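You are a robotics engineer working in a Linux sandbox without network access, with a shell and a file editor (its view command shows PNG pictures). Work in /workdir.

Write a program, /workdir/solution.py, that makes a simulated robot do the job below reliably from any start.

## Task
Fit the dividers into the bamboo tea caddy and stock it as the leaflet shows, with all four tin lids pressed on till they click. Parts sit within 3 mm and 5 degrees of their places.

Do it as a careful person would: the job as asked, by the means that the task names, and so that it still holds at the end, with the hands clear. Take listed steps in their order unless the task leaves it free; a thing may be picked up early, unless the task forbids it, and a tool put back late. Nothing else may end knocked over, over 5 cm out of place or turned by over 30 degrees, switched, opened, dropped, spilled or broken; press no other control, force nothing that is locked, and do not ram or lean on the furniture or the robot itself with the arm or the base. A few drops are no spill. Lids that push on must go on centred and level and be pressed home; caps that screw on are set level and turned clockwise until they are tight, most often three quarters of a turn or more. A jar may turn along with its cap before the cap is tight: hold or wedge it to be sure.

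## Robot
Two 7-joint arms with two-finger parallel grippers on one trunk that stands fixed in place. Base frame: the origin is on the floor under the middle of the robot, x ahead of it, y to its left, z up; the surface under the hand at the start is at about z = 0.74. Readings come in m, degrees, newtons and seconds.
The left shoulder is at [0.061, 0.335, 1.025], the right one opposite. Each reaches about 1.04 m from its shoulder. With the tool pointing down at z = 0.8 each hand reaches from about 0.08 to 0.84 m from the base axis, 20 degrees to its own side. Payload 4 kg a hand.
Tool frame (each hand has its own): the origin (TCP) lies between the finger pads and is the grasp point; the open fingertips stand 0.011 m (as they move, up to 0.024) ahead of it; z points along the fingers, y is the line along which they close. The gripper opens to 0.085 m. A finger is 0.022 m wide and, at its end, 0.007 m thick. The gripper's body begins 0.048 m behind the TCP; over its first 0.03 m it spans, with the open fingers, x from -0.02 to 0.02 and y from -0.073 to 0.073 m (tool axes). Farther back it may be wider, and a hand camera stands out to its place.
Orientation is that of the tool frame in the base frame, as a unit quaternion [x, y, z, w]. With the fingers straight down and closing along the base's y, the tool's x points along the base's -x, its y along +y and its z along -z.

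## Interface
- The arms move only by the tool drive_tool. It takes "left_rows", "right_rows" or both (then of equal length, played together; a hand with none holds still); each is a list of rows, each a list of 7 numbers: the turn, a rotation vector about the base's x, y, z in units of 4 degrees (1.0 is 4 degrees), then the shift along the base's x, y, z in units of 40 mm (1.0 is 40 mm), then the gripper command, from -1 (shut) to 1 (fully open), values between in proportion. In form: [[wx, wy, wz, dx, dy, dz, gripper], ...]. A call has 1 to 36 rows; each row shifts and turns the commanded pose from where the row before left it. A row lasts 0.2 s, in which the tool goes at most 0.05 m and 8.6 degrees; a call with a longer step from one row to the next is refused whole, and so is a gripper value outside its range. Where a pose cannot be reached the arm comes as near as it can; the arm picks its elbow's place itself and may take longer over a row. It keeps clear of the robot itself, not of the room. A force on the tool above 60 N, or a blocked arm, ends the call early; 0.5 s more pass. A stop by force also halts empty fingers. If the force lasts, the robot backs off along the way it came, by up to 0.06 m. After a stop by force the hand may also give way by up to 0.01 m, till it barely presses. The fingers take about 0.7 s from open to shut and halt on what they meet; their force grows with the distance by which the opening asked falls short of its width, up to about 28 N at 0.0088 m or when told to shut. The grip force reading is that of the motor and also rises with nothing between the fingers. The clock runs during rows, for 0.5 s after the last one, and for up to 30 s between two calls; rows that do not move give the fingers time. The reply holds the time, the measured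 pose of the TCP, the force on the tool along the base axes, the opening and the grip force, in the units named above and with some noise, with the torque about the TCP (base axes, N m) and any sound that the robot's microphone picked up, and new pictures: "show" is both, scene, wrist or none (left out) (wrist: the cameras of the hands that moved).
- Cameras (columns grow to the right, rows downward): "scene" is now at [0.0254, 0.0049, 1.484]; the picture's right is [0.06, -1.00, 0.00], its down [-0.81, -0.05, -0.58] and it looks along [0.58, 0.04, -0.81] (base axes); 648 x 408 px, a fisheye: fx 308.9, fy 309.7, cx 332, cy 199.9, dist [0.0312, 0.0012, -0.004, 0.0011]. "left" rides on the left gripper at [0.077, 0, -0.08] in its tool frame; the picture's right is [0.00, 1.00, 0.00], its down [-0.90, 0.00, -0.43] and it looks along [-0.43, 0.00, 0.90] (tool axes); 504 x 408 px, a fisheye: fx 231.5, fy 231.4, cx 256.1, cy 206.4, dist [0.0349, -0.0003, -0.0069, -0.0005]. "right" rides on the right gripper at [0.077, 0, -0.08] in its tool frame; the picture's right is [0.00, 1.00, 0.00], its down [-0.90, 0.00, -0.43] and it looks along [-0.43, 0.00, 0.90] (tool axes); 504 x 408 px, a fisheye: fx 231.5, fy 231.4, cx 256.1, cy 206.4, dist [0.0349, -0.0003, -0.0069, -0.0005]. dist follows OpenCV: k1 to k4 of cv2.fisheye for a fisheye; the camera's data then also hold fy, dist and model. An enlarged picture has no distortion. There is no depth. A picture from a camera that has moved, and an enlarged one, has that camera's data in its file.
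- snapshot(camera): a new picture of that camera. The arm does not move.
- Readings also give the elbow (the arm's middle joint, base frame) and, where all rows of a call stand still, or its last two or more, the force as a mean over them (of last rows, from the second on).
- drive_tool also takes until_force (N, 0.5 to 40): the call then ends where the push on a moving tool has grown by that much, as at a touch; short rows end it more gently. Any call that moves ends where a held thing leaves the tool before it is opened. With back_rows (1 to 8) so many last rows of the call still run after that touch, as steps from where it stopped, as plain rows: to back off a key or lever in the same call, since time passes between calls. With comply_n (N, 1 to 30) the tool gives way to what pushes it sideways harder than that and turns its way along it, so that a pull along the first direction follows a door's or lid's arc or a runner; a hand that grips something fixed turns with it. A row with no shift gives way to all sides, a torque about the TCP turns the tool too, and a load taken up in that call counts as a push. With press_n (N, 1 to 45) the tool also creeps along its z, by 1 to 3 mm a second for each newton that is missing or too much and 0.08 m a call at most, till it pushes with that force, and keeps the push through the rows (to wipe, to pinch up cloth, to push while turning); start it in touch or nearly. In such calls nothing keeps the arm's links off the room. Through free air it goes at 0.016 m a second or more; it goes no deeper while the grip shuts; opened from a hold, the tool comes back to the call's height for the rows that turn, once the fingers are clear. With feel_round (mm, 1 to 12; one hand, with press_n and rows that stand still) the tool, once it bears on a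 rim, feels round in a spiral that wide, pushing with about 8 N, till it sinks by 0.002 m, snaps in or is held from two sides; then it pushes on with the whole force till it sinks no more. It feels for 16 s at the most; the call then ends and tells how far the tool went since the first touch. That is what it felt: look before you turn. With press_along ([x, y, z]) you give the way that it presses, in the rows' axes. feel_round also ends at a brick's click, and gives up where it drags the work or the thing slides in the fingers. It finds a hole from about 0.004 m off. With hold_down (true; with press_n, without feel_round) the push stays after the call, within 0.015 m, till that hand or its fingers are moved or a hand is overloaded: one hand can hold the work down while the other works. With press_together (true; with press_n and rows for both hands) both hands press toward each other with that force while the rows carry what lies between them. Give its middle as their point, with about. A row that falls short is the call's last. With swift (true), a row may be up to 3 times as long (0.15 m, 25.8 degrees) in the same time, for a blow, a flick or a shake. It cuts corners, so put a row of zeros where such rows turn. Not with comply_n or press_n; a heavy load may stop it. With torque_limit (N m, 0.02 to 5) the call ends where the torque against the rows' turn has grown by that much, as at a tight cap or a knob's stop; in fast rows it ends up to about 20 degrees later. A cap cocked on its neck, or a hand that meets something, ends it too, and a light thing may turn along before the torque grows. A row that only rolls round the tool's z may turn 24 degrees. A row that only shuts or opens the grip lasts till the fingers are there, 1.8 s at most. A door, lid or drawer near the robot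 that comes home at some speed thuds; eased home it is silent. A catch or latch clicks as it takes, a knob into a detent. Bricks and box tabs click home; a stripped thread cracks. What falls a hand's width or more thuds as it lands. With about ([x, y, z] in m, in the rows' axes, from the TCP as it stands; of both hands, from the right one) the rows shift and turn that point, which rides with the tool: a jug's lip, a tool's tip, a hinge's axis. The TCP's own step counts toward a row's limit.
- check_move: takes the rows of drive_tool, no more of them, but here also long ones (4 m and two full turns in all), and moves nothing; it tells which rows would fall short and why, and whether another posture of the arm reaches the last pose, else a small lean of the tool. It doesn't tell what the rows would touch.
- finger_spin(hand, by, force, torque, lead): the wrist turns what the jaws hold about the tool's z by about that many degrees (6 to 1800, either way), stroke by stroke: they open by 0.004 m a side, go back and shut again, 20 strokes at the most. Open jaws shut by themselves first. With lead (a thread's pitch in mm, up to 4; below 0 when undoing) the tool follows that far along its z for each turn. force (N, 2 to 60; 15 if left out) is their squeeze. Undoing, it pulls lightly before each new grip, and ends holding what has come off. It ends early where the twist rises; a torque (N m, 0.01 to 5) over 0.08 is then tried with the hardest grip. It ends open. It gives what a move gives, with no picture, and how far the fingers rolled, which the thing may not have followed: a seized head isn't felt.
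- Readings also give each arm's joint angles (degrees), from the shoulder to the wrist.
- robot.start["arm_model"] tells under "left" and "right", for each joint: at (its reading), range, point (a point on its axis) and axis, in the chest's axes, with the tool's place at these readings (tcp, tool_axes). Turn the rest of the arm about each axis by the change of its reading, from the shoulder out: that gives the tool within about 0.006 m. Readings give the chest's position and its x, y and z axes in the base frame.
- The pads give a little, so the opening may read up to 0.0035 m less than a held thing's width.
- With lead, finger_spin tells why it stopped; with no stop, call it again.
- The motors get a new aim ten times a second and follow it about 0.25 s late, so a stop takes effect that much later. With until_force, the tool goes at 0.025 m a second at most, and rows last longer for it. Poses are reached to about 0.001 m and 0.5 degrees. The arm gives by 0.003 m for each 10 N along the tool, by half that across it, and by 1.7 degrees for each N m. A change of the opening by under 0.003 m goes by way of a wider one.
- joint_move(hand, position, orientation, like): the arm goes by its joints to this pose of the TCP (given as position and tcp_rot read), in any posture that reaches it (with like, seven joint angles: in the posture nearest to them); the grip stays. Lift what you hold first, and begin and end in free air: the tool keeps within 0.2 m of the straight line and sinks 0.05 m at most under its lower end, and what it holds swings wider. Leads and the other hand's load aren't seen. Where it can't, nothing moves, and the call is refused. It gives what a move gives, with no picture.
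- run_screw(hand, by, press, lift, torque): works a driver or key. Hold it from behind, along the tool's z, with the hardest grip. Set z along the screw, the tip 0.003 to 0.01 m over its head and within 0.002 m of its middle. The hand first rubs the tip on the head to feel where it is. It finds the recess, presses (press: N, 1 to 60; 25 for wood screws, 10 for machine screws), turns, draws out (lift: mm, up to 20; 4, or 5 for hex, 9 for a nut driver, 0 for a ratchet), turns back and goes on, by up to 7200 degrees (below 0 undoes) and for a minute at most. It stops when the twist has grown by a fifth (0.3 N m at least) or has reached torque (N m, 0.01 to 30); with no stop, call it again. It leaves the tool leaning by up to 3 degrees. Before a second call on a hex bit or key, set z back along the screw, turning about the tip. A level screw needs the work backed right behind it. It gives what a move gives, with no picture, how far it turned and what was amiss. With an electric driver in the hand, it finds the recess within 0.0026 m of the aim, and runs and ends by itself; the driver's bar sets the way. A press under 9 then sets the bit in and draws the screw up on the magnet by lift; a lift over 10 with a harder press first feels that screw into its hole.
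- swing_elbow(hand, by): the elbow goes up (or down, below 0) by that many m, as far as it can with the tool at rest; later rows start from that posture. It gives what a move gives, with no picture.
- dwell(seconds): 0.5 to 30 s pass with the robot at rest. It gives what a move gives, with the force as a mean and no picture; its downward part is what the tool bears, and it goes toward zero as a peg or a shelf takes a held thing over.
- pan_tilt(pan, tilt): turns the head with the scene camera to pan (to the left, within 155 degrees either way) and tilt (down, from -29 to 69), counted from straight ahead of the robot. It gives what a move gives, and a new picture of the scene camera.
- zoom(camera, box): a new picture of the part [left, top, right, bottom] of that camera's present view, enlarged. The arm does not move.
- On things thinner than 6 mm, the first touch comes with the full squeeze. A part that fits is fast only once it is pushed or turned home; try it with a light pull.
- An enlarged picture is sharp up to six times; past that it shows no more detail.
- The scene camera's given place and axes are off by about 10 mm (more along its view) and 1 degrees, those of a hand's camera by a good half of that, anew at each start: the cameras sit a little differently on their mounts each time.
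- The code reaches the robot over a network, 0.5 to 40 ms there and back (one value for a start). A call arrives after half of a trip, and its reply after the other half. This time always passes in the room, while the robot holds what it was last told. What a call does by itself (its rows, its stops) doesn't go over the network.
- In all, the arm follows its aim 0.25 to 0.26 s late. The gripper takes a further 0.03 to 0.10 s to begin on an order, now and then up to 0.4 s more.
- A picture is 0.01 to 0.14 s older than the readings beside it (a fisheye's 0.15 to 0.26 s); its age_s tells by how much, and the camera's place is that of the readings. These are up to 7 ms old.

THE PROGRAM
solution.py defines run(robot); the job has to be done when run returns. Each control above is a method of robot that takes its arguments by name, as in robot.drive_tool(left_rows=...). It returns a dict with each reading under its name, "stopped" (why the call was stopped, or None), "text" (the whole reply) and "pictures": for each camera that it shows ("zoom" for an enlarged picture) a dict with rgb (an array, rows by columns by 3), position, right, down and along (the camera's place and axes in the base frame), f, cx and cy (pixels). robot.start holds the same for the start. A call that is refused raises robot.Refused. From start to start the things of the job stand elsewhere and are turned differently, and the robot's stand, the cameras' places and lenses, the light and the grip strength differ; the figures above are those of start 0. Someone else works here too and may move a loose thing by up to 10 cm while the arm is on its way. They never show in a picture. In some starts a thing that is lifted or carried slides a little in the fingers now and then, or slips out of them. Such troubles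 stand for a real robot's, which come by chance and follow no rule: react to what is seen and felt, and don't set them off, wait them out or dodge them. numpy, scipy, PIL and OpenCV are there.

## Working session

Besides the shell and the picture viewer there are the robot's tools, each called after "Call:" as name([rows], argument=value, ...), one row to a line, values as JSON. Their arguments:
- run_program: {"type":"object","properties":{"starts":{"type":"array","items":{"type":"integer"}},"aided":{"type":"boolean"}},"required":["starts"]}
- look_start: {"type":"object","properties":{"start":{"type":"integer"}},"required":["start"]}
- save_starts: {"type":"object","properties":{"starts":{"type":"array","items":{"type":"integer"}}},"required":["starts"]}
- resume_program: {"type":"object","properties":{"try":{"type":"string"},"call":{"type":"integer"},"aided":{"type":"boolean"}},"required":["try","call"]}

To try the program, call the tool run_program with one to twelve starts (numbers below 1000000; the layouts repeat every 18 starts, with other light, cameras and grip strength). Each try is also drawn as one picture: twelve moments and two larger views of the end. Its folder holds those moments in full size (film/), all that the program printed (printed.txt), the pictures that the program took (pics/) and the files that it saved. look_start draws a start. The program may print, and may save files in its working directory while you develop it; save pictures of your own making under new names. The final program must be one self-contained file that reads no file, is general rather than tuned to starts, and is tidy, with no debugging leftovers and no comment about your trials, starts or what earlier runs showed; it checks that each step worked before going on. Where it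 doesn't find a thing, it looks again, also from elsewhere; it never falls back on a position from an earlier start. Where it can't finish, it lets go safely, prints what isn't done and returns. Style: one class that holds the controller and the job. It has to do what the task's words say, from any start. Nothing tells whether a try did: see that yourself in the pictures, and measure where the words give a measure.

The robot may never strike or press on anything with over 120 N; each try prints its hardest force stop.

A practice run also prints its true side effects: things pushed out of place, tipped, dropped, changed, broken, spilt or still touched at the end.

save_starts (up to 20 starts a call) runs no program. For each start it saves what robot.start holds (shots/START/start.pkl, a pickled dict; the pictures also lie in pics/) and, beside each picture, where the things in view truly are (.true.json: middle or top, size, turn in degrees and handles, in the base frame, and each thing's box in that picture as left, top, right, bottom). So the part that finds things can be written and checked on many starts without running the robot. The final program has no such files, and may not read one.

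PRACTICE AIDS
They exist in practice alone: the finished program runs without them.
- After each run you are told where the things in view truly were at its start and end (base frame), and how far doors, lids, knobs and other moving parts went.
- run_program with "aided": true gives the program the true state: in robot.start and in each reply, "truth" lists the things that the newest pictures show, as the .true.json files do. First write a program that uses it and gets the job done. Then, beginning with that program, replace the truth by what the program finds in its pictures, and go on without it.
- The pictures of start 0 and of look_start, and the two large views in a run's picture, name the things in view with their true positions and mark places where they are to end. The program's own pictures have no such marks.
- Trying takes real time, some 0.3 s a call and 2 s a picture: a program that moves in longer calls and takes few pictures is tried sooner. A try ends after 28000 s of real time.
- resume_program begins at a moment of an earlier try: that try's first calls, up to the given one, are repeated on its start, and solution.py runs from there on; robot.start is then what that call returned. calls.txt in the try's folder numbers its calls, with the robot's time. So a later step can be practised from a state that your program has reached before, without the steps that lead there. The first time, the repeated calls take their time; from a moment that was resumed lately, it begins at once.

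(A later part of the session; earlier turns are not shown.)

```bash
cd /workdir && cat dev/wrap.py dev/sum.sh dev/show.py dev/ed.py; cat solution.py; ls; ls runs | tail -20
```

```text
"""development wrapper: logs what main.py does"""
import sys, time, pickle, traceback, functools, importlib, copy
sys.path.insert(0,'/workdir')
import numpy as np
import main as M
np.set_printoptions(suppress=True,linewidth=200)
LOG=open('dev.txt','w')
def log(*a): print(*a,file=LOG,flush=True)
M.print=lambda *a:(log('  !!',*a),print(*a))
def fs(F): 
    e=M.Rotation.from_matrix(F[:3,:3]).as_euler('ZYX',degrees=True); return f"[{F[0,3]*1e3:.1f} {F[1,3]*1e3:.1f} {F[2,3]*1e3:.1f} | {e[0]:.1f} {e[1]:.1f} {e[2]:.1f}]"
class Tap:
    def __init__(s,r): s.r=r; s.start=r.start; s.Refused=r.Refused; s.n=0; s.truth=[]; s.keys=set(r.start)
    def __getattr__(s,n):
        def f(**k):
            o=getattr(s.r,n)(**k); s.n+=1
            if o.get('truth'): s.truth=o['truth']
            extra={a:b for a,b in o.items() if a not in s.keys and a not in('truth','taken') and 'mean force' not in a and 'joints allow' not in a and not a.startswith('stopped')}
            h=[a[:-5] for a in k if a.endswith('_rows')]
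            if o.get('stopped') or extra or 'press_n' in k:
                log(f"     #{s.n} t={o.get('time_s')} {n}",{a:b for a,b in k.items() if 'rows' not in a},*[(o[x+'_position'],o[x+'_force'],o[x+'_finger_gap']) for x in h],(o.get('stopped') or '').split('; the commanded')[0].replace('the force on the tool changed by as much as was asked','touch'),extra or '')
            return o
        return f
_fit=M.fit; _search=M.search; QUIET=[0]
def kname(w): return next((n for n,k in M.KINDS.items() if k.wire is w),'caddy+')
def fit(wire,F,views,spread,*a,**k):
    r=_fit(wire,F,views,spread,*a,**k)
    if not QUIET[0]: log(f"      fit {kname(wire)} q={r.quality:.2f} n={r.count} d={fs(M.inverse(F)@r.F)}")
    return r
def search(kind,views,area,*a,**k):
    r=_search(kind,views,area,*a,**k)
    if not QUIET[0] and (area[2]-area[0]>.36 or r.score<.6): log(f"      search {kname(kind.wire)} {r.score:.2f} {fs(r.F)}")
    return r
M.fit=fit; M.search=search
class Job(M.TeaCaddyJob):
    def true(s,t):
        c=[u for u in s.robot.truth if t.name.split()[0] in u['name'] and t.name.split()[-1] in u['name']]
        if not c: return ''
        u=min(c,key=lambda u:np.linalg.norm(u['centre'][:2]-t.F[:2,3]))
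        F=M.frame(u['centre'],u['yaw']); mid=M.apply(t.F,[.0285,0,.022] if t.name=='caddy' else [0,0,M.KINDS[t.name].height/2])
        return f"TRUE-err {((mid-u['centre'])*1e3).round(1)} yaw {M.wrap(M.yaw_of(t.F)-u['yaw'],90) if t.kind.turn else 0:.1f} tilt {u['tilt']}"
    def look(s,c):
        v=super().look(c); v.n=s.robot.n
        d={k:x for k,x in vars(v).items()}; d['rgb']=v.rgb.astype('u1')
        pickle.dump(dict(view=d,things=dump(s.things),held=s.held and (s.held.thing.name,s.held.F),truth=s.robot.truth,table=s.table,pose=None if c=='scene' else s.pose(c)),open(f'view{v.n:04d}.pkl','wb'))
        if s.things[2:]: log(f"    look #{v.n} {c}",'' if c=='scene' else f"land {fs(M.inverse(s.aim[c])@s.pose(c))}")
        return v
    def calibrate(s,c,v,fixed=None):
        QUIET[0]=1
        try: F=super().calibrate(c,v,fixed)
        finally: QUIET[0]=0
        log('calib',c,fs(s.mount[c]),fs(F)); return F
    def survey(s):
        if s.state: return True
        super().survey()
        for t in s.things: log('  ',t.name,fs(t.F),s.true(t))
        return True
    def save(s):
        pickle.dump(dict(things=dump(s.things),mount=s.mount,table=s.table,gap=s.gap,aim=s.aim,parked=s.parked),open(f'state{s.robot.n:04d}.pkl','wb'))
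    def load(s,fn):
        D=pickle.load(open(fn,'rb')); s.things=undump(D.pop('things')); s.caddy=s.things[0]; vars(s).update(D)
    def head(s,name): log(f"== {name} #{s.robot.n} t={s.now['time_s']} real {time.time()-s.t0:.0f} cpu {time.process_time()-s.c0:.0f}"); s.save()
    def stock(s,parts,base,place):
        s.head(parts[0].name)
        if s.limit is not None and s.done()>=s.limit: raise LookupError('dev limit')
        super().stock(parts,base,place)
    def done(s): return sum((t.place is not None)+(t.kind is M.KINDS['shut tin']) for t in s.things)
    def review(s):
        s.head('review'); r=super().review(); log('  FINAL',final(s.robot.truth)); return r
    def grip(s,p):
        log(f"  pick {p.thing.name} {p.hand} cost {p.cost:.1f} room {p.room} from {p.pick.station.round(3)} ({p.pick.cost:.1f}) to {p.put.station.round(3)} ({p.put.cost:.1f})",'ASIDE' if p.aside is not None else '')
        super().grip(p); log('  picked',s.now[p.hand+'_finger_gap'],s.now[p.hand+'_gripper_force'],s.now[p.hand+'_force'])
    def inspect(s,c):
        super().inspect(c); d=M.inverse(s.held.gripped)@s.held.F
        log('    held',fs(d),s.true(s.held.thing),'caddy',s.true(s.caddy),'SLID' if np.linalg.norm(d[:3,3])>.003 or M.tilt_of(d)>2.5 else '')
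    def settle(s):
        n=s.robot.n; super().settle(); log('    settle',(s.robot.n-n)//2,((s.held_frame()-s.caddy.F@s.held.thing.goal)[:3,3]*1e3).round(1))
    def misfit(s,t,views):
        r=super().misfit(t,views); log(f'  misfit {t.name} {r*1e3:.1f}',fs(M.inverse(s.caddy.F@t.goal)@t.F),s.true(t)); return r
def dump(T): return [(t.name,t.F,t.place,t.goal,kname(t.kind.wire)) for t in T]
def undump(T): return [M.NS(name=n,kind=M.KINDS[k],F=F,place=p,goal=g) for n,F,p,g,k in T]
def final(T):
    """true errors of tins and packets, in the frame of the dividers"""
    try:
        c=[u for u in T if 'caddy' in u['name']][0]; L=[u for u in T if 'long' in u['name']][0]
        C=M.frame(c['centre'],c['yaw'])@M.frame([-.0285,0,0]); out=[]
        for n,b,p in STEPS0[4:]:
            u=[u for u in T if n.split()[0] in u['name'] and n!='lid']
            if u: out.append(n[:3]+str(((M.apply(M.inverse(C),u[0]['centre'])-p[:3,3])[:2]*1e3).round(1)))
        return ' '.join(out)
    except Exception as e: return repr(e)
STEPS0=list(M.STEPS)
def go(robot,limit=None,state=None):
    j=Job(Tap(robot)); j.t0=time.time(); j.c0=time.process_time(); j.limit=limit; j.state=state
    try:
        if state: j.load(state); M.STEPS[:]=M.STEPS[j.done():]
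        j.run()
    except Exception: log(traceback.format_exc()); print(traceback.format_exc())
    log(f"END t={j.now['time_s']} real {time.time()-j.t0:.0f} cpu {time.process_time()-j.c0:.0f}")
#!/bin/bash
# sum.sh RUN : notable lines of all starts of a run
for d in /workdir/runs/$1*; do echo "#### $(basename $d)"; awk '/^==/{h=$0;next} /!!|SLID|ASIDE|misfit.* (inf|[2-9]\.[0-9]) \[|Trace|Error|FINAL|END|thud/{if(h){print substr(h,1,26);h=""} print}' $d/dev.txt | sed 's/ caddy TRUE.*tilt [0-9]*//' | cut -c1-${2:-200} | uniq | head -${3:-30}; done
"""show.py RUN call,call,... [scale] [nowire]: draws saved views with the believed wires"""
import sys,pickle; sys.path.insert(0,'/workdir')
from main import *
def load(run,n):
    D=pickle.load(open(f'/workdir/runs/{run}/view{n:04d}.pkl','rb')); v=NS(**D['view']); v.rgb=v.rgb.astype('f4')
    D['things']=[NS(name=t[0],kind=KINDS[t[4] if len(t)>3 else t[0]],F=t[1],place=t[2],goal=t[3] if len(t)>3 else None) for t in D['things']]; return v,NS(**D)
def draw(v,wires,k=1.5):
    im=cv2.resize(v.rgb.astype('u1'),None,fx=k,fy=k,interpolation=cv2.INTER_CUBIC)
    for W,F,col in wires:
        t=trace(v,W,F,np.zeros(6),[],0)
        if t:
            for u in (t.pixels+.5)*k-.5: cv2.circle(im,tuple(np.round(u*4).astype(int)),2,col,-1,cv2.LINE_AA,2)
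    return im
def sheet(ims,cols=3,fn='/workdir/tmp/a.png'):
    h=max(i.shape[0] for i in ims); w=max(i.shape[1] for i in ims); cols=min(cols,len(ims))
    ims=[np.pad(i,((0,h-i.shape[0]),(0,w-i.shape[1]),(0,0))) for i in ims]; ims+=[ims[0]*0]*(-len(ims)%cols)
    cv2.imwrite(fn,np.vstack([np.hstack(ims[i:i+cols]) for i in range(0,len(ims),cols)])[...,::-1])
if __name__=='__main__':
    ims=[]
    for n in sys.argv[2].split(','):
        v,D=load(sys.argv[1],int(n))
        W=[(KINDS[D.held[0]].wire,D.pose@D.held[1],(0,255,255))] if D.held else [(t.kind.wire,t.F,(0,255,255)) for t in D.things]
        ims.append(draw(v,[] if len(sys.argv)>4 else W,float(sys.argv[3]) if len(sys.argv)>3 else 1))
    sheet(ims)
def edit(*pairs,fn='/workdir/main.py'):
    s=open(fn).read()
    for a,b in zip(pairs[::2],pairs[1::2]):
        assert s.count(a)==1,(s.count(a),a)
        s=s.replace(a,b)
    open(fn,'w').write(s)
def method(name,new,fn='/workdir/main.py'):
    import re
    s=open(fn).read()
    m=re.search(r'^( *)def '+name+r'\(',s,re.M); ind=m.group(1)
    e=re.search(r'\n\n+(?= {0,%d}\S)'%len(ind),s[m.start():]); 
    end=m.start()+e.start() if e else len(s)
    open(fn,'w').write(s[:m.start()]+new.strip('\n')+s[end:])
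import sys; sys.path.insert(0,'/workdir/dev')
import wrap
def run(robot): wrap.go(robot)
__pycache__
col.py
core.py
dev
explore1.py
g2.py
g3.py
geo1.py
geo_leaf.py
main.py
mont.py
pics
runs
sheet.py
shots
solution.py
start0
tmp
truth.py
vis.py
011_start2
011_start4
011_start5
011_start7
011_start9
012_start5
012_start7
013_start13
013_start5
013_start7
014_start5
015_start1
015_start13
015_start7
016_start0
016_start1
016_start13
016_start17
016_start2
016_start6
```

```bash
cd /workdir && sed -n 420,800p main.py
```

```text
        strength = np.vstack([contrast(t, reach) for t in tracks])
        step = np.zeros(6) if stage else best_step(strength, shifts, reach)
        for _ in range(4):
            found, weight = nearest_edges(strength, shifts @ step)
            step = np.linalg.solve(shifts.T @ (shifts * weight[:, None]) + np.eye(6), shifts.T @ (weight * found) - total)
        total += step
        F = F @ nudge(step * spread)
    cuts = np.cumsum([len(t.local) for t in tracks])[:-1]
    for t, offset, w in zip(tracks, np.split(found, cuts), np.split(weight, cuts)):
        t.found, t.weight = t.pixels + offset[:, None] * t.normal, w
    return NS(F=F, quality=weight.mean(), count=len(weight), tracks=tracks)


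def likeness(hsv, colour):
    hue, tolerance, s0, s1, v0, v1 = colour
    h, s, v = np.moveaxis(hsv, -1, 0)
    off = np.maximum.reduce([(abs(wrap(h - hue)) - tolerance) / 8, (s0 - s) / .1, (s - s1) / .1, (v0 - v) / .1, (v - v1) / .1])
    return np.clip(1 - off, 0, 1)


def level_grid(area, z, cell):
    y, x = np.mgrid[area[1]:area[3]:cell, area[0]:area[2]:cell]
    return np.dstack([x, y, np.full_like(x, z)])


def from_above(view, grid, solids):
    """A view redrawn on a level grid: each cell's weight, its colour, and its edge as a doubled angle."""
    coarse = grid[1::3, 1::3]
    eye = view.F[:3, 3] - coarse
    weight = np.clip(eye[..., 2] / np.linalg.norm(eye, axis=2) - .3, 0, 1) ** 3
    weight[weight > 0] *= visible(view, coarse[weight > 0], solids, .006)
    rgb = sample(view.rgb, project(view, grid))
    gx, gy = cv2.Scharr(rgb, -1, 1, 0) / 16, cv2.Scharr(rgb, -1, 0, 1) / 16
    edge = np.dstack([(gx * gx - gy * gy).sum(2), 2 * (gx * gy).sum(2)])
    weight = cv2.resize(weight.astype(np.float32), grid.shape[1::-1], interpolation=cv2.INTER_NEAREST_EXACT)
    return NS(weight=weight[..., None], hsv=cv2.cvtColor(rgb / 255, cv2.COLOR_RGB2HSV),
              edge=edge / (np.linalg.norm(edge, axis=2, keepdims=True) + 600))


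def search(kind, views, area, z, solids=(), cell=.002, yaws=None):
    """The likeliest upright place of a kind of thing in an area. What no view shows scores one half."""
    drawn, maps = {}, []
    for c in kind.cues:
        height = c.wire[0, 0, 2]
        if height not in drawn:
            drawn[height] = [from_above(v, level_grid(area, z + height, cell), list(solids)) for v in views]
        total = sum(d.weight for d in drawn[height]) + 1e-4
        if c.colour:
            maps.append(.5 + c.sign * sum(d.weight * (likeness(d.hsv, c.colour)[..., None] - .5) for d in drawn[height]) / total)
        else:
            maps.append(np.dstack([.5e-4 / total, sum(d.weight * d.edge for d in drawn[height]) / total]))
    size = max(np.hypot(*c.wire[:, 0, :2].T).max() for c in kind.cues)
    r = int(size / cell) + 2
    best = NS(score=-1.)
    for yaw in np.arange(0, max(kind.turn, 1), np.degrees(1.5 * cell / size)) if yaws is None else yaws:
        score = 1.
        for c, layers in zip(kind.cues, maps):
            at = np.round(apply(frame(yaw=yaw), c.wire[:, 0]) / cell).astype(int) + r
            tx, ty, _ = apply(frame(yaw=yaw), c.wire[:, 1]).T
            match = 0.
            for layer, value in zip(cv2.split(layers), (1., ty * ty - tx * tx, -2 * tx * ty)):
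                kernel = np.zeros((2 * r + 1, 2 * r + 1), np.float32)
                np.add.at(kernel, (at[:, 1], at[:, 0]), value / len(at))
                match = match + cv2.filter2D(layer, -1, kernel, borderType=cv2.BORDER_CONSTANT)
            score = score * np.maximum(match, 0)
        i, j = np.unravel_index(score.argmax(), score.shape)
        if score[i, j] ** (1 / len(maps)) > best.score:
            best = NS(score=score[i, j] ** (1 / len(maps)), F=frame([area[0] + j * cell, area[1] + i * cell, z], yaw))
    return best


def around(F, radius):
    x, y = F[:2, 3]
    return x - radius, y - radius, x + radius, y + radius


def grasp_of(kind, lean, offset):
    """The hand's frame in the frame of a thing that it grips from above."""
    slope = np.sin(np.radians(lean))
    tip = [offset + .008 * slope, 0, kind.height - kind.depth + .011 * abs(slope)]
    return frame(tip, pitch=-lean) @ frame(fingertip(kind.width) * UP)


# ---------------------------------------------------------------- the job

class TeaCaddyJob:
    """A step that fails raises RuntimeError and is tried again; a thing that is nowhere raises LookupError."""

    LEANS = (0, 10, 20, 30, 40)
    CLEAR = .145              # over the table: what moves above this passes over everything but the leaflet
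    RISE = .052               # straight travel that frees a part from the caddy, or the fingers from a part
    ALLOWED = .002            # a part that is farther off its place is centred again
    TABLE_AREA = (.2, -.74, 1.1, .84)

    def __init__(self, robot):
        self.robot = robot
        self.now = robot.start
        self.mount = {camera: np.eye(4) for camera in ('left', 'right', 'scene')}
        self.gap = {hand: OPEN for hand in SHOULDER}
        self.aim, self.parked = {}, set()
        self.table = TABLE
        self.things = []
        self.caddy = self.held = self.lost = None

    # ------------------------------------------------------------ moving

    def pose(self, hand):
        F = frame(self.now[hand + '_position'])
        F[:3, :3] = Rotation.from_quat(self.now[hand + '_tcp_rot']).as_matrix()
        return F @ TOOL

    def station(self, hand):
        return station_of(hand, self.aim[hand])

    def drive(self, hand, stations, rest=0, **options):
        """Sends one row for each station, and rows of rest after them. False if the move was cut short."""
        grip, rows, aims = 2 * self.gap[hand] / OPEN - 1, [], [self.aim[hand]]
        for station in stations:
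            aim, goal = aims[-1].copy(), hand_frame(station)
            shift = np.round(goal[:3, 3] - aim[:3, 3], 4)
            turn = np.round(Rotation.from_matrix(goal[:3, :3] @ aim[:3, :3].T).as_rotvec(degrees=True), 1)
            aim[:3, 3] += shift
            aim[:3, :3] = Rotation.from_rotvec(turn, degrees=True).as_matrix() @ aim[:3, :3]
            aims.append(aim)
            rows.append([*turn / 4, *shift / .04, grip])
        rows += [[0, 0, 0, 0, 0, 0, grip]] * rest
        self.parked.discard(hand)
        for first in range(0, len(rows), 36):
            self.now = self.robot.drive_tool(**{hand + '_rows': rows[first:first + 36]}, **options)
            self.aim[hand], pose, stop = aims[min(first + 36, len(stations))], self.pose(hand), self.now['stopped']
            if stop and 'now the measured one' in stop:
                self.aim[hand] = pose
            elif stop:
                self.aim[hand] = min(aims, key=lambda aim: abs(aim[2, 3] - pose[2, 3]))
                self.aim[hand][2, 3] = pose[2, 3]
            self.check_grip()
            if stop:
                return False
        return True

    def check_grip(self):
        held = self.held
        if held and self.now[held.hand + '_finger_gap'] < held.least_gap:
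            held.thing.F = self.pose(held.hand) @ held.F
            self.lost, self.held = held, None
            raise RuntimeError(f'the {held.thing.name} slipped out of the fingers')

    def move(self, hand, way, step=.04, rest=0):
        """Moves through free air, by way of the stations. At rest, a miss beyond the usual scatter is allowed for."""
        if not self.drive(hand, paced([self.station(hand), *way], step, eased=True), rest):
            raise RuntimeError(f"the {hand} hand was stopped on its way: {self.now['stopped']}")
        miss = inverse(self.aim[hand]) @ self.pose(hand)
        shift, turn = miss[:3, 3] * 1000, Rotation.from_matrix(miss[:3, :3]).as_rotvec(degrees=True)
        if np.linalg.norm(shift) > 20:
            self.aim[hand] = self.pose(hand)
            raise RuntimeError(f'the {hand} hand fell short')
        if rest:
            self.aim[hand] = self.aim[hand] @ nudge(np.r_[shift - shift.clip(-1, 1), turn - turn.clip(-.45, .45)])

    def feel(self, hand, way, force, step=.004):
        """Moves slowly and stops at a touch. True if nothing was touched."""
        return self.drive(hand, paced([self.station(hand), *way], step), until_force=force)

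    def set_gap(self, hand, gap):
        self.gap[hand] = float(np.clip(gap, 0, OPEN))
        self.drive(hand, [], rest=4)

    def holds(self, hand):
        return self.held is not None and self.held.hand == hand

    def safe_height(self, hand):
        return self.table + self.CLEAR + (max(-self.held.F[2, 3], .025) if self.holds(hand) else .025)

    def rise(self, hand, rest=0):
        if self.station(hand)[2] < self.safe_height(hand) - .005:
            self.move(hand, column(hand, self.station(hand), self.safe_height(hand))[1:], .02, rest)

    def travel(self, hand, station, alone=True):
        """Goes to a station high over the table, round the leaflet; if alone, the other arm is parked first."""
        if alone:
            self.park(OTHER[hand])
        self.rise(hand)
        start, tall = self.station(hand), self.solids(only='leaflet')
        points = np.vstack([hand_skin(self.gap[hand]), self.held.skin]) if self.holds(hand) else hand_skin(self.gap[hand])
        for pull in (0, .06, .12, .2, .3):
            way = [blend(start, station, t, pull) for t in np.linspace(0, 1, 25)[1:]]
            if all(self.crowding(apply(hand_frame(s), points), tall) < 2 for s in way[:-1]):
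                return self.move(hand, way, rest=3)
        raise RuntimeError('the leaflet is in the way')

    def park(self, hand):
        if hand in self.parked:
            return
        side = SIDE[hand]
        if hand in self.aim:
            self.travel(hand, np.array([.3, .62 * side, 1.08, 50 * side, 0]), alone=False)
        if hand not in self.aim or abs(self.now[hand + '_joint angles'][2]) > 30:
            turn = Rotation.from_matrix((frame(yaw=50 * side) @ TOOL)[:3, :3]).as_quat()
            self.now = self.robot.joint_move(hand=hand, position=[.3, .62 * side, 1.08], orientation=list(turn), like=[-50, 15, 0, 90, 0, 75, 0])
            self.aim[hand] = self.pose(hand)
        self.parked.add(hand)

    # ------------------------------------------------------------ seeing

    def look(self, camera):
        picture = self.robot.snapshot(camera=camera)['pictures'][camera]
        given = frame(picture['position'])
        given[:3, :3] = Rotation.from_matrix(np.c_[picture['right'], picture['down'], picture['along']]).as_matrix()
        own = [] if camera == 'scene' else [(self.pose(camera), s) for s in fingers(max(self.now[camera + '_finger_gap'], 0))]
        return NS(camera=camera, rgb=np.asarray(picture['rgb'], np.float32), given=given, F=given @ self.mount[camera], fingers=own,
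                  f=np.array([picture['f'], picture['fy']]), c=np.array([picture['cx'], picture['cy']]), dist=picture['dist'])

    def solids(self, *without, only=None):
        return [(t.F, s) for t in self.things if not any(t is w for w in without) and only in (None, t.name) for s in t.kind.solids]

    def overview(self, hand, heading=0):
        """Pictures straight down on this hand's half of the table."""
        side, views = SIDE[hand], []
        for x, y in ((.36, .5), (.74, .48), (.74, .16), (.36, .16)):
            self.travel(hand, within_reach(hand, np.array([x, y * side, 1.05, heading, 25])))
            views.append(self.look(hand))
        return views

    def caddy_views(self, hand):
        """Pictures of the caddy from five sides."""
        middle, views = apply(self.caddy.F, RIM * UP), []
        for turn, lean, span in ((-100, 5, .24), (-40, 20, .28), (0, 35, .23), (40, 0, .27), (100, 10, .23)):
            heading = bearing(hand, middle) + turn
            place = middle + apply(frame(yaw=heading, pitch=-lean), [span / 4 - .077, 0, span - .08])
            place[2] = max(place[2], self.table + self.CLEAR + .04)
            self.travel(hand, within_reach(hand, np.r_[place, heading, lean]))
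            views.append(self.look(hand))
        return views

    def calibrate(self, camera, views, fixed=None):
        """Finds how a camera sits on its mount from its pictures of the caddy's rim. Returns the caddy's frame."""
        kind = self.caddy.kind
        found = [search(kind, [v], around(self.caddy.F, .3), self.table, cell=.004) for v in views]
        fits = [fit(kind.wire, f.F, [v], [4, 4, 8, .7, .7, 1.5]) for f, v in zip(found, views)]
        base = max(fits, key=lambda f: f.quality).F if fixed is None else fixed
        base, x = frame([*base[:2, 3], self.table], yaw_of(base)), np.zeros(10)
        free = float(fixed is None)

        def caddy_at(x):
            return base @ nudge(free * np.r_[x[:3], 0, 0, x[3]])

        def errors(x):
            misses = []
            for f in fits:
                F = caddy_at(x) @ frame(yaw=180 * (f.F[:3, 0] @ base[:3, 0] < 0))
                for t in f.tracks:
                    miss = project(t.view, apply(F, t.local), t.view.given @ nudge(x[4:])) - t.found
                    misses.append((miss * t.normal).sum(1) * np.sqrt(t.weight))
            return np.concatenate([*misses, x / [100, 100, 30, 30, 30, 30, 30, 3, 3, 3]])

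        for scale in (2, .3, .3):
            x = least_squares(errors, x, loss='cauchy', f_scale=scale).x
            residue = np.median(abs(errors(x)))
            self.mount[camera] = nudge(x[4:])
            for v in views:
                v.F = v.given @ self.mount[camera]
            fits = [fit(kind.wire, caddy_at(x), [v], [1.5, 1.5, 1.5, .2, .2, .3]) for v in views]
        if residue > .3 or min(f.quality for f in fits) < .3:
            raise RuntimeError(f'the {camera} camera does not see the caddy in one place')
        return max((caddy_at(x) @ frame(yaw=turn) for turn in (0, 180)), key=lambda F: fit(kind.ring, F, views, [.5, .5, 1, 0, 0, 0]).quality)

    def find_caddy(self):
        for pan, tilt in ((0, 48), (25, 55), (-25, 55)):
            self.robot.pan_tilt(pan=pan, tilt=tilt)
            self.robot.dwell(seconds=.5)
            found = search(KINDS['caddy'], [self.look('scene')], self.TABLE_AREA, self.table, cell=.004)
            if found.score > .62:
                return found.F
        raise LookupError('the caddy is not to be seen')

    def survey(self):
        """Calibrates the cameras on the empty caddy, then finds the leaflet and every part."""
        for hand in SHOULDER:
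            self.park(hand)
        self.caddy = new_thing('caddy', self.find_caddy())
        self.things, views = [self.caddy], []
        for hand in SHOULDER:
            wide, close = self.overview(hand), self.caddy_views(hand)
            self.caddy.F = self.calibrate(hand, close)
            self.table = self.caddy.F[2, 3]
            for v in wide:
                v.F = v.given @ self.mount[hand]
            views += wide + close
            self.park(hand)
        scene = self.look('scene')
        self.calibrate('scene', [scene], fixed=self.caddy.F)
        found = search(KINDS['leaflet'], [scene], (.4, -.7, 1.3, .7), self.table, cell=.006, yaws=np.arange(-30, 31, 2))
        if found.score > .52:
            F = fit(KINDS['leaflet'].wire, found.F, views, [12, 12, 0, 0, 0, 2]).F
            self.things.append(new_thing('leaflet', F))
        needed = [step[0] for step in STEPS]
        for name in sorted(needed, key=list(KINDS).index):
            thing = new_thing(name)
            if not self.locate(thing, views, self.TABLE_AREA):
                views = self.seek(thing)
            self.things.append(thing)
        return True

    def locate(self, thing, views, area, z=None):
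        """Looks for a thing standing in an area and, if it is there, takes its place from the views."""
        kind, others = thing.kind, self.solids(thing)
        coarse = kind.family in ('divider', 'caddy')
        found = search(kind, views, area, self.table + .002 if z is None else z, others, .003 if coarse else .002)
        if found.score < (.72 if kind.family == 'divider' else .58):
            return False
        thing.F = fit(kind.wire, found.F, views, [2, 2, 2, 0, 0, 2 * bool(kind.turn)], others).F
        return True

    def seek(self, thing):
        """Looks over the whole table again, from other sides. Returns the pictures that show the thing."""
        for heading in (35, -35):
            views = self.overview('left', heading) + self.overview('right', -heading)
            if self.locate(thing, views, self.TABLE_AREA):
                return views
        raise LookupError(f'the {thing.name} is not to be seen standing anywhere')

    def in_its_place(self, thing, view):
        """Whether the view shows a thing where it is believed to be; None if that place is hidden."""
        kind, others = thing.kind, self.solids(thing)
        outline = apply(thing.F, kind.cues[0].wire[:, 0])
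        eye = view.F[:3, 3] - outline.mean(0)
        if eye[2] < .6 * np.linalg.norm(eye) or visible(view, outline, others, .006).mean() < .6:
            return None
        size = np.linalg.norm(outline - outline.mean(0), axis=1).max()
        found = search(kind, [view], around(thing.F, size + .03), thing.F[2, 3], others, yaws=[yaw_of(thing.F)])
        return bool(found.score > .55 and np.linalg.norm((found.F - thing.F)[:2, 3]) < .008)

    def follow_moved(self, view):
        """Finds the loose parts again that the view no longer shows in their places. True if there were any."""
        moved = False
        for thing in self.loose():
            if self.in_its_place(thing, view) is False:
                before = thing.F
                if self.locate(thing, [view], around(before, .15 + thing.kind.solids[0].half[0])):
                    moved |= np.linalg.norm((thing.F - before)[:2, 3]) > .005 or abs(wrap(yaw_of(thing.F) - yaw_of(before), thing.kind.turn or 1)) > 5
        return moved

    def stocked(self):
        return [t for t in self.things if t.place is not None]

    def loose(self):
        return [t for t in self.things[1:] if t.name != 'leaflet' and t.place is None and not (self.held and t is self.held.thing)]

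    def fit_caddy(self, view, spread):
        """Lays the caddy's rim, together with the top edges of what is in it, on a view."""
        caddy = self.caddy
        wire = np.vstack([caddy.kind.wire, *[placed(t.kind.cues[0].wire, t.place) for t in self.stocked()]])
        return fit(wire, caddy.F, [view], [spread, spread, .7, .1, .1, spread / 3], self.solids(), margin=-.001)

    def move_caddy(self, F):
        self.caddy.F = frame(F[:3, 3], yaw_of(F))
        for thing in self.stocked():
            thing.F = self.caddy.F @ thing.place

    def follow_caddy(self, *views):
        """Takes the caddy's place from the first view; the others help if it has to be searched for."""
        caddy, result = self.caddy, self.fit_caddy(views[0], 2)
        if result.quality < .35:
            before, others = caddy.F, self.solids(caddy, *self.stocked())
            self.move_caddy(search(caddy.kind, views, around(before, .3), self.table, others, .003, yaw_of(before) + np.arange(-60, 61, 1.5)).F)
            result = self.fit_caddy(views[0], 3)
            if result.quality < .35:
                self.move_caddy(before)
                raise RuntimeError('the caddy is not where it was')
        self.move_caddy(result.F)

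    def watch(self, hand, F):
        """Posts the free hand beside the other one, where it sees a part on its way to F from the side."""
        posts, axis = [], np.outer(np.linspace(0, HAND, 8), UP)
        busy = np.vstack([apply(G, axis) for G in (self.pose(OTHER[hand]), F @ inverse(self.held.F))])
        for angle in SIDE[hand] * np.arange(50, 181, 10):
            out = frame(yaw=angle)[:3, 0]
            for lean in (55, 45, 35):
                station = np.r_[F[:2, 3] + .26 * out[:2], self.table + self.CLEAR + .26 - .004 * lean, angle - SIDE[hand] * 180, lean]
                apart = np.linalg.norm(apply(hand_frame(station), axis)[:, None] - busy, axis=2).min()
                near = self.crowding(apply(hand_frame(station), hand_skin(OPEN)), self.solids(only='leaflet')) + max(.24 - apart, 0) / .01
```

```bash
cd /workdir && sed -n 800,1174p main.py
```

```text
                near = self.crowding(apply(hand_frame(station), hand_skin(OPEN)), self.solids(only='leaflet')) + max(.24 - apart, 0) / .01
                posts.append((strain(hand, station) + near + 5 * (out @ F[:3, 0]) ** 2 - lean / 30, station))
        self.travel(hand, min(posts, key=lambda post: post[0])[1], alone=False)

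    def inspect(self, base):
        """Measures how the held part sits in the fingers and, in the same pictures, where its base is."""
        held, caddy, thing = self.held, self.caddy, self.held.thing
        views, pose = [self.look(held.hand)], self.pose(held.hand)
        thing.F = pose @ held.F
        if base:
            side = self.look(OTHER[held.hand])
            side.fingers += views[0].fingers
            views.append(side)
            self.follow_caddy(*views)
            side.F = caddy.F @ inverse(self.fit_caddy(side, 1.5).F) @ side.F
        if base and base is not caddy:
            base.F = fit(base.kind.wire, base.F, views, [.7, .7, 0, 0, 0, 0], self.solids(base)).F
            base.place = inverse(caddy.F) @ base.F
        turn = .4 * bool(thing.kind.turn)
        fits = [fit(thing.kind.wire, pose @ F, views, [reach, .4, 1.5 * reach, .3, reach, turn], self.solids(thing))
                for F in (held.gripped, held.F) for reach in (1.5, 7)]
        thing.F = max(fits, key=lambda f: f.count * (f.quality - .3)).F
        held.F = inverse(pose) @ thing.F

    # ------------------------------------------------------------ planning

    @staticmethod
    def crowding(points, solids):
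        """A cost that grows as the points come near the solids; infinite where they would touch."""
        cost = 0.
        for F, solid in solids:
            middle = apply(F, solid.middle)
            near = points[points[:, 2] < middle[2] + solid.half[2] + .015]
            near = near[np.hypot(*(near - middle)[:, :2].T) < np.hypot(*solid.half[:2]) + .015]
            gap = distance(near, F, solid).min() if len(near) else 1.
            if gap < .002:
                return np.inf
            cost += 3 * max(1 - gap / .012, 0) ** 2
        return cost

    def approach(self, thing, F, hand, grasp, room, solids):
        """The cheapest way for a hand to come down on a thing at F, or to set it down there."""
        kind, best = thing.kind, NS(cost=np.inf)
        own = hand_skin(kind.width, kind.width + room)
        laden = np.vstack([own, apply(inverse(grasp), np.vstack([skin(s, .008) for s in kind.solids]))])
        solids = [(G, s) for G, s in solids if np.linalg.norm((apply(G, s.middle) - F[:3, 3])[:2]) < .3 + np.hypot(*s.half[:2])]
        top = self.table + self.CLEAR + max(grasp[2, 3], .025)
        for turn in range(0, 360, kind.turn or 15):
            station = station_of(hand, F @ frame(yaw=turn) @ grasp)
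            cost = strain(hand, station + [0, 0, self.RISE, 0, 0])
            if cost < best.cost:
                way = column(hand, station, top)
                cost += strain(hand, way[-1]) / 4 + self.crowding(apply(hand_frame(station), own), solids)
            if cost < best.cost:
                drawn_in = [s for s in way if np.hypot(*(s - station)[:2]) > .002]
                cost += max([self.crowding(apply(hand_frame(s), laden), solids) for s in drawn_in], default=0)
            if cost < best.cost:
                best = NS(cost=cost, turn=turn, station=station)
        return best

    def plans(self, thing, solids):
        """Every grip in which a thing can be taken from where it stands."""
        for hand in SHOULDER:
            for lean in self.LEANS:
                for offset in thing.kind.offsets:
                    grasp = grasp_of(thing.kind, lean, offset)
                    for room, penalty in ((.02, 0), (.012, 1)):
                        pick = self.approach(thing, thing.F, hand, grasp, room, solids)
                        if pick.cost < np.inf:
                            yield NS(thing=thing, hand=hand, grasp=grasp, room=room, pick=pick, aside=None, cost=pick.cost + penalty + (lean / 20) ** 2)
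                            break

    def plan(self, thing, goal):
        """The cheapest single move of a thing to a goal."""
        solids, best = self.solids(thing), NS(cost=np.inf)
        for plan in sorted(self.plans(thing, solids), key=lambda p: p.cost):
            if plan.cost < best.cost:
                plan.put = self.approach(thing, goal, plan.hand, plan.grasp, .012, solids)
                plan.cost += plan.put.cost
                best = min(best, plan, key=lambda p: p.cost)
        return best

    def bare_spots(self, thing):
        """Level, empty places on the table, those nearest to the middle of the robot's reach first."""
        for hand in SHOULDER:
            self.park(hand)
        grid = level_grid((.28, -.6, .86, .66), self.table, .004)
        seen = from_above(self.look('scene'), grid, self.solids())
        bare = (seen.weight[..., 0] > 0) & (np.linalg.norm(seen.edge, axis=2) < .4) & (seen.hsv[..., 2] > .4)
        room = cv2.distanceTransform(np.pad(bare, 1).astype(np.uint8), cv2.DIST_L2, 5)[1:-1, 1:-1] * .004
        spots = []
        for spot in sorted(grid[room > .75 * thing.kind.width + .006], key=lambda p: np.hypot(p[0] - .5, p[1])):
            if all(np.linalg.norm(spot - other) > .04 for other in spots):
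                spots.append(spot)
        return spots

    def plan_aside(self, thing, worth):
        """The cheapest move of a thing to a bare spot; worth tells the cost of what follows, with the thing there."""
        start, best, options = thing.F, NS(cost=np.inf), 0
        for spot in self.bare_spots(thing):
            goal = frame(spot, yaw_of(self.caddy.F) if thing.kind.turn else 0)
            plan = self.plan(thing, goal)
            if plan.cost < best.cost:
                thing.F = goal
                plan.cost, plan.aside = plan.cost + worth(), goal
                thing.F = start
                best = min(best, plan, key=lambda p: p.cost)
            options += best.cost < np.inf
            if options >= 6:
                break
        return best

    def ways_out(self, thing, solids):
        return min((p.cost for p in self.plans(thing, solids)), default=np.inf)

    def moves(self, parts, goal):
        """The moves that get one of the parts nearer to a goal, in the order in which they are preferred."""
        movable = [t for t in self.loose() if t.kind.family != 'divider']
        in_place = [(goal, s) for s in parts[0].kind.solids]
        for other in movable:        # a part that this one would shut in is taken out first
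            solids = self.solids(other)
            if other.name != parts[0].name and not any(self.plans(other, solids + in_place)) and any(self.plans(other, solids)):
                yield self.plan_aside(other, lambda: self.ways_out(other, solids + in_place))
        yield min((self.plan(thing, goal) for thing in parts), key=lambda p: p.cost)
        for thing in parts:          # a part that no grip takes all the way is set down in between
            if thing.kind.family != 'divider' and any(self.plans(thing, self.solids(thing))):
                yield self.plan_aside(thing, lambda: self.plan(thing, goal).cost)
        for thing in parts:          # a neighbour that is in the way is set aside
            for other in sorted(movable, key=lambda t: np.linalg.norm((t.F - thing.F)[:2, 3]))[:5]:
                if other is not thing and self.ways_out(thing, self.solids(thing, other)) < self.ways_out(thing, self.solids(thing)):
                    yield self.plan_aside(other, lambda: self.ways_out(thing, self.solids(thing)))

    # ------------------------------------------------------------ handling

    def aim_at(self, plan, view):
        """Measures the thing of a plan anew. Returns the station for its grip and how well the thing showed."""
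        thing, kind = plan.thing, plan.thing.kind
        result = fit(kind.wire, thing.F, [view], [2, 2, 1, 0, 0, 1.5 * bool(kind.turn)], self.solids(thing))
        thing.F = result.F
        turns = plan.pick.turn + np.arange(0, 360, kind.turn or 360)
        stations = [station_of(plan.hand, thing.F @ frame(yaw=turn) @ plan.grasp) for turn in turns]
        return min(stations, key=lambda s: abs(s[3] - plan.pick.station[3])), result.quality

    def grip(self, plan):
        """Closes the fingers on the thing of a plan, after a look from afar and one from close by."""
        thing, hand, kind = plan.thing, plan.hand, plan.thing.kind
        self.gap[hand] = kind.width + plan.room
        self.travel(hand, column(hand, plan.pick.station, self.safe_height(hand))[-1])
        view = self.look(hand)
        if thing.place is not None:
            self.follow_caddy(view)
        elif self.follow_moved(view):
            raise RuntimeError('something has been moved')
        elif self.in_its_place(thing, view) is False:
            self.seek(thing)
            raise RuntimeError(f'the {thing.name} was not in its place')
        station, from_far = self.aim_at(plan, view)
        over, F = np.array([0, 0, kind.depth + .008, 0, 0]), thing.F
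        self.move(hand, column(hand, station + over, self.safe_height(hand))[::-1], .02, rest=3)
        station, from_near = self.aim_at(plan, self.look(hand))
        if from_near < .45 * from_far:
            thing.F = F
            raise RuntimeError(f'the {thing.name} is no longer under the hand')
        if not self.feel(hand, [station + .8 * over, station], 6) and self.pose(hand)[2, 3] > station[2] + .004:
            raise RuntimeError(f'the fingers met something beside the {thing.name}')
        self.set_gap(hand, kind.width - kind.squeeze)
        least, origin = max(kind.width - .0045, .002), hand_frame(station) @ inverse(plan.grasp)
        if not least < self.now[hand + '_finger_gap'] < kind.width + .004:
            raise RuntimeError(f'the fingers missed the {thing.name}')
        F = inverse(self.pose(hand)) @ origin
        F = frame([F[0, 3], 0, F[2, 3]], pitch=np.degrees(np.arcsin(F[0, 2])))
        thing.place = None
        self.held = NS(thing=thing, hand=hand, F=F, gripped=F, least_gap=least, origin=origin,
                       skin=apply(F, np.vstack([skin(s, .01) for s in kind.solids])))

    def held_frame(self):
        return self.pose(self.held.hand) @ self.held.F

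    def station_for(self, F):
        """The station that brings the held part to F."""
        return station_of(self.held.hand, F @ inverse(self.held.F))

    def put(self, base, place):
        """Carries the held part to a place in the frame of its base, or, with no base, to a place on the table."""
        thing, hand = self.held.thing, self.held.hand
        fitting = thing.kind.family if base else None

        def target(height=0.):
            return (base.F @ place if base else place) @ frame(height * UP)

        self.move(hand, [self.station(hand) + [0, 0, .015, 0, 0]], .008)
        self.travel(hand, column(hand, self.station_for(target()), self.safe_height(hand))[-1])
        if base:
            self.watch(OTHER[hand], target())
        self.inspect(base)
        entry = .02 if fitting == 'lid' else self.RISE
        self.move(hand, column(hand, self.station_for(target(entry)), self.safe_height(hand))[::-1], .02, rest=3)
        for _ in range(4):
            self.inspect(base)
            self.move(hand, [self.station_for(target(entry - .004))], .004)
            if fitting == 'divider':
                self.slot_in(hand, target())
            elif self.feel(hand, [self.station_for(target(.01))], 5):
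                self.feel(hand, [self.station_for(target(-.008))], 4, .0015)
            left = (self.held_frame() - target())[2, 3]
            if left < (.004 if fitting in ('divider', 'lid') else .012) and (fitting != 'lid' or self.press_on(base)):
                return
            self.move(hand, [self.station(hand) + [0, 0, .01, 0, 0], self.station_for(target(entry))], .01, rest=3)
        raise RuntimeError(f'the {thing.name} does not go in')

    def slot_in(self, hand, target):
        """Dips one end of a divider into its groove, slides it home there, levels it and pushes it down."""
        half, rim = self.held.thing.kind.solids[0].half[0], RIM - FLOOR
        dip = np.degrees(.011 / 2 / half)

        def at(along, height, pitch):
            return self.station_for(target @ frame([half + along, 0, height], pitch=pitch) @ frame([-half, 0, 0]))

        self.move(hand, [at(-.002, rim + .01, dip)], .003)
        if not self.feel(hand, [at(-.002, rim - .006, dip)], 7, .003):
            return
        self.drive(hand, paced([self.station(hand), at(.001, rim - .006, dip)], .0015))
        if self.feel(hand, [at(.001, rim - .007, 0), at(.001, .005, 0)], 12, .003):
            self.feel(hand, [at(.0005, -.005, 0)], 8, .0015)

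    def press_on(self, tin):
        """Presses the held lid home. True if it clicked; the hand then holds the shut tin."""
        held = self.held
        for force in (22, 20):
            self.feel(held.hand, [self.station(held.hand) - [0, 0, .015, 0, 0]], force, .0015)
            if any(sound in self.now.get('heard', '') for sound in ('snap', 'click')):
                self.things = [t for t in self.things if t is not held.thing]
                tin.kind, tin.place = KINDS['shut tin'], None
                held.thing, held.origin = tin, tin.F
                held.F = held.gripped = held.F @ frame(-LID_SEAT * UP)
                return True
        return False

    def settle(self):
        """Sets the held part down anew in its compartment until the readings have it in the middle."""
        thing, hand, lead = self.held.thing, self.held.hand, np.zeros(3)
        goal = self.caddy.F @ thing.goal
        for attempt in range(5):
            F = self.held_frame()
            miss, askew = (F - goal)[:3, 3] * [1, 1, 0], wrap(yaw_of(F) - yaw_of(goal), thing.kind.turn or 1)
            if np.linalg.norm(miss) < .0007 + .0001 * attempt and abs(askew) < 1.5:
                return
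            lead -= .4 * miss * bool(attempt)
            station = self.station_for(frame([*(goal[:3, 3] + lead)[:2], F[2, 3]], yaw_of(F) - askew))
            self.move(hand, [self.station(hand) + [0, 0, .004, 0, 0], station + [0, 0, .004, 0, 0]], .003)
            self.feel(hand, [station - [0, 0, .008, 0, 0]], 3, .0015)

    def release(self):
        thing, hand, F, self.held = self.held.thing, self.held.hand, self.held_frame(), None
        thing.F = frame(F[:3, 3], yaw_of(F))
        self.set_gap(hand, thing.kind.width + .012)
        self.move(hand, [self.station(hand) + [0, 0, thing.kind.depth + .005, 0, 0]], .012)
        self.rise(hand, rest=3)

    def leave_in_caddy(self):
        """Centres the held part and lets go of it. Returns how far it then is off its place."""
        thing, hand = self.held.thing, self.held.hand
        if thing.kind.family in ('tin', 'packet'):
            self.settle()
        self.release()
        view = self.look(hand)
        self.follow_caddy(view)
        return self.misfit(thing, [view])

    def misfit(self, thing, views):
        """Measures how far a part is off its goal, a degree counting as 0.6 mm; infinite if it is not down in it."""
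        kind = thing.kind
        result = fit(kind.wire, thing.F, views, [2, 2, 1.5, .5, .5, 2 * bool(kind.turn)], self.solids(thing))
        found = inverse(self.caddy.F) @ result.F
        error = inverse(thing.goal) @ found
        off = max(np.hypot(*error[:2, 3]), abs(wrap(yaw_of(error), kind.turn or 1)) * .0006)
        if result.quality < .2 or abs(error[2, 3]) > .004 or off > (.0035 if kind.family == 'divider' else .007):
            thing.F, thing.place = result.F, None
            return np.inf
        thing.place = frame([*found[:2, 3], thing.goal[2, 3]], yaw_of(found))
        thing.F = self.caddy.F @ thing.place
        return off

    def recover(self):
        """Clears up after a move that failed: a part still held goes back, and one that slipped out is found again."""
        if self.held:
            self.put(None, self.held.origin)
            self.release()
        for hand in set(self.aim) - self.parked:
            if self.station(hand)[2] < self.safe_height(hand) - .005:
                self.set_gap(hand, max(self.gap[hand], min(self.now[hand + '_finger_gap'] + .012, self.gap[hand] + .022)))
                self.rise(hand, rest=3)
        if self.lost:
            thing, hand = self.lost.thing, self.lost.hand
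            self.set_gap(hand, OPEN)
            if not self.locate(thing, [self.look(hand)], around(thing.F, .15 + thing.kind.solids[0].half[0])):
                self.seek(thing)
            self.lost = None

    # ------------------------------------------------------------ the steps

    def persist(self, attempt, tries):
        """Repeats an attempt until it returns True."""
        for _ in range(tries):
            try:
                self.recover()
                if attempt():
                    return
            except RuntimeError as trouble:
                print(f'Trying again: {trouble}.')
        raise LookupError(f'{tries} tries failed')

    def stock(self, parts, base, place):
        """Brings one of the parts to a place in the frame of its base."""
        def attempt():
            if base.kind is KINDS['shut tin']:
                return True
            plan = next((p for p in self.moves(parts, base.F @ place) if p.cost < np.inf), None)
            if plan is None:
                raise LookupError(f'there is no way to bring the {parts[0].name}')
            self.grip(plan)
            if plan.aside is not None:
                self.put(None, plan.aside @ frame(yaw=plan.put.turn))
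                return self.release()
            plan.thing.goal = place
            self.put(base, place @ frame(yaw=plan.put.turn))
            parts[:] = [plan.thing]
            return self.leave_in_caddy() < np.inf

        self.persist(attempt, 12)

    def review(self):
        """Looks at the stocked caddy from all round and corrects what is off its place. True if nothing was."""
        caddy = self.caddy
        views = self.caddy_views(min(SHOULDER, key=lambda hand: np.linalg.norm(caddy.F[:3, 3] - SHOULDER[hand])))
        self.follow_caddy(*views[::-1])
        self.move_caddy(fit(caddy.kind.wire, caddy.F, views, [1.5, 1.5, .7, .1, .1, .5], self.solids(caddy)).F)
        misfits = [(t, self.misfit(t, views)) for t in self.things if t.goal is not None and t.kind.family != 'divider']
        for thing, off in misfits:
            if off == np.inf:
                self.stock([thing], caddy, thing.goal)
            elif off > self.ALLOWED and thing.kind.family != 'pot':
                plan = self.plan(thing, thing.F)
                if plan.cost < np.inf:
                    self.grip(plan)
                    self.leave_in_caddy()
        return all(off <= self.ALLOWED for _, off in misfits)

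    def stand_clear(self):
        """Sets down what a hand still holds and parks both arms."""
        try:
            self.lost = None
            self.recover()
        except (RuntimeError, self.robot.Refused):
            if self.held:
                self.feel(self.held.hand, [self.station(self.held.hand) - [0, 0, self.held_frame()[2, 3] - self.table + .005, 0, 0]], 5)
                self.release()
        for hand in SHOULDER:
            self.park(hand)

    def run(self):
        to_do = [name for name, _, _ in STEPS] + ['the last check']
        try:
            self.persist(self.survey, 3)
            for name, base, place in STEPS:
                self.stock([t for t in self.loose() if t.name == name], next(t for t in self.things if t.name == base), place)
                to_do.pop(0)
            self.persist(self.review, 4)
        except (LookupError, self.robot.Refused) as trouble:
            print(f'Stopped: {trouble}. Not done:', ', '.join(to_do))
        self.stand_clear()


def run(robot):
    TeaCaddyJob(robot).run()
```

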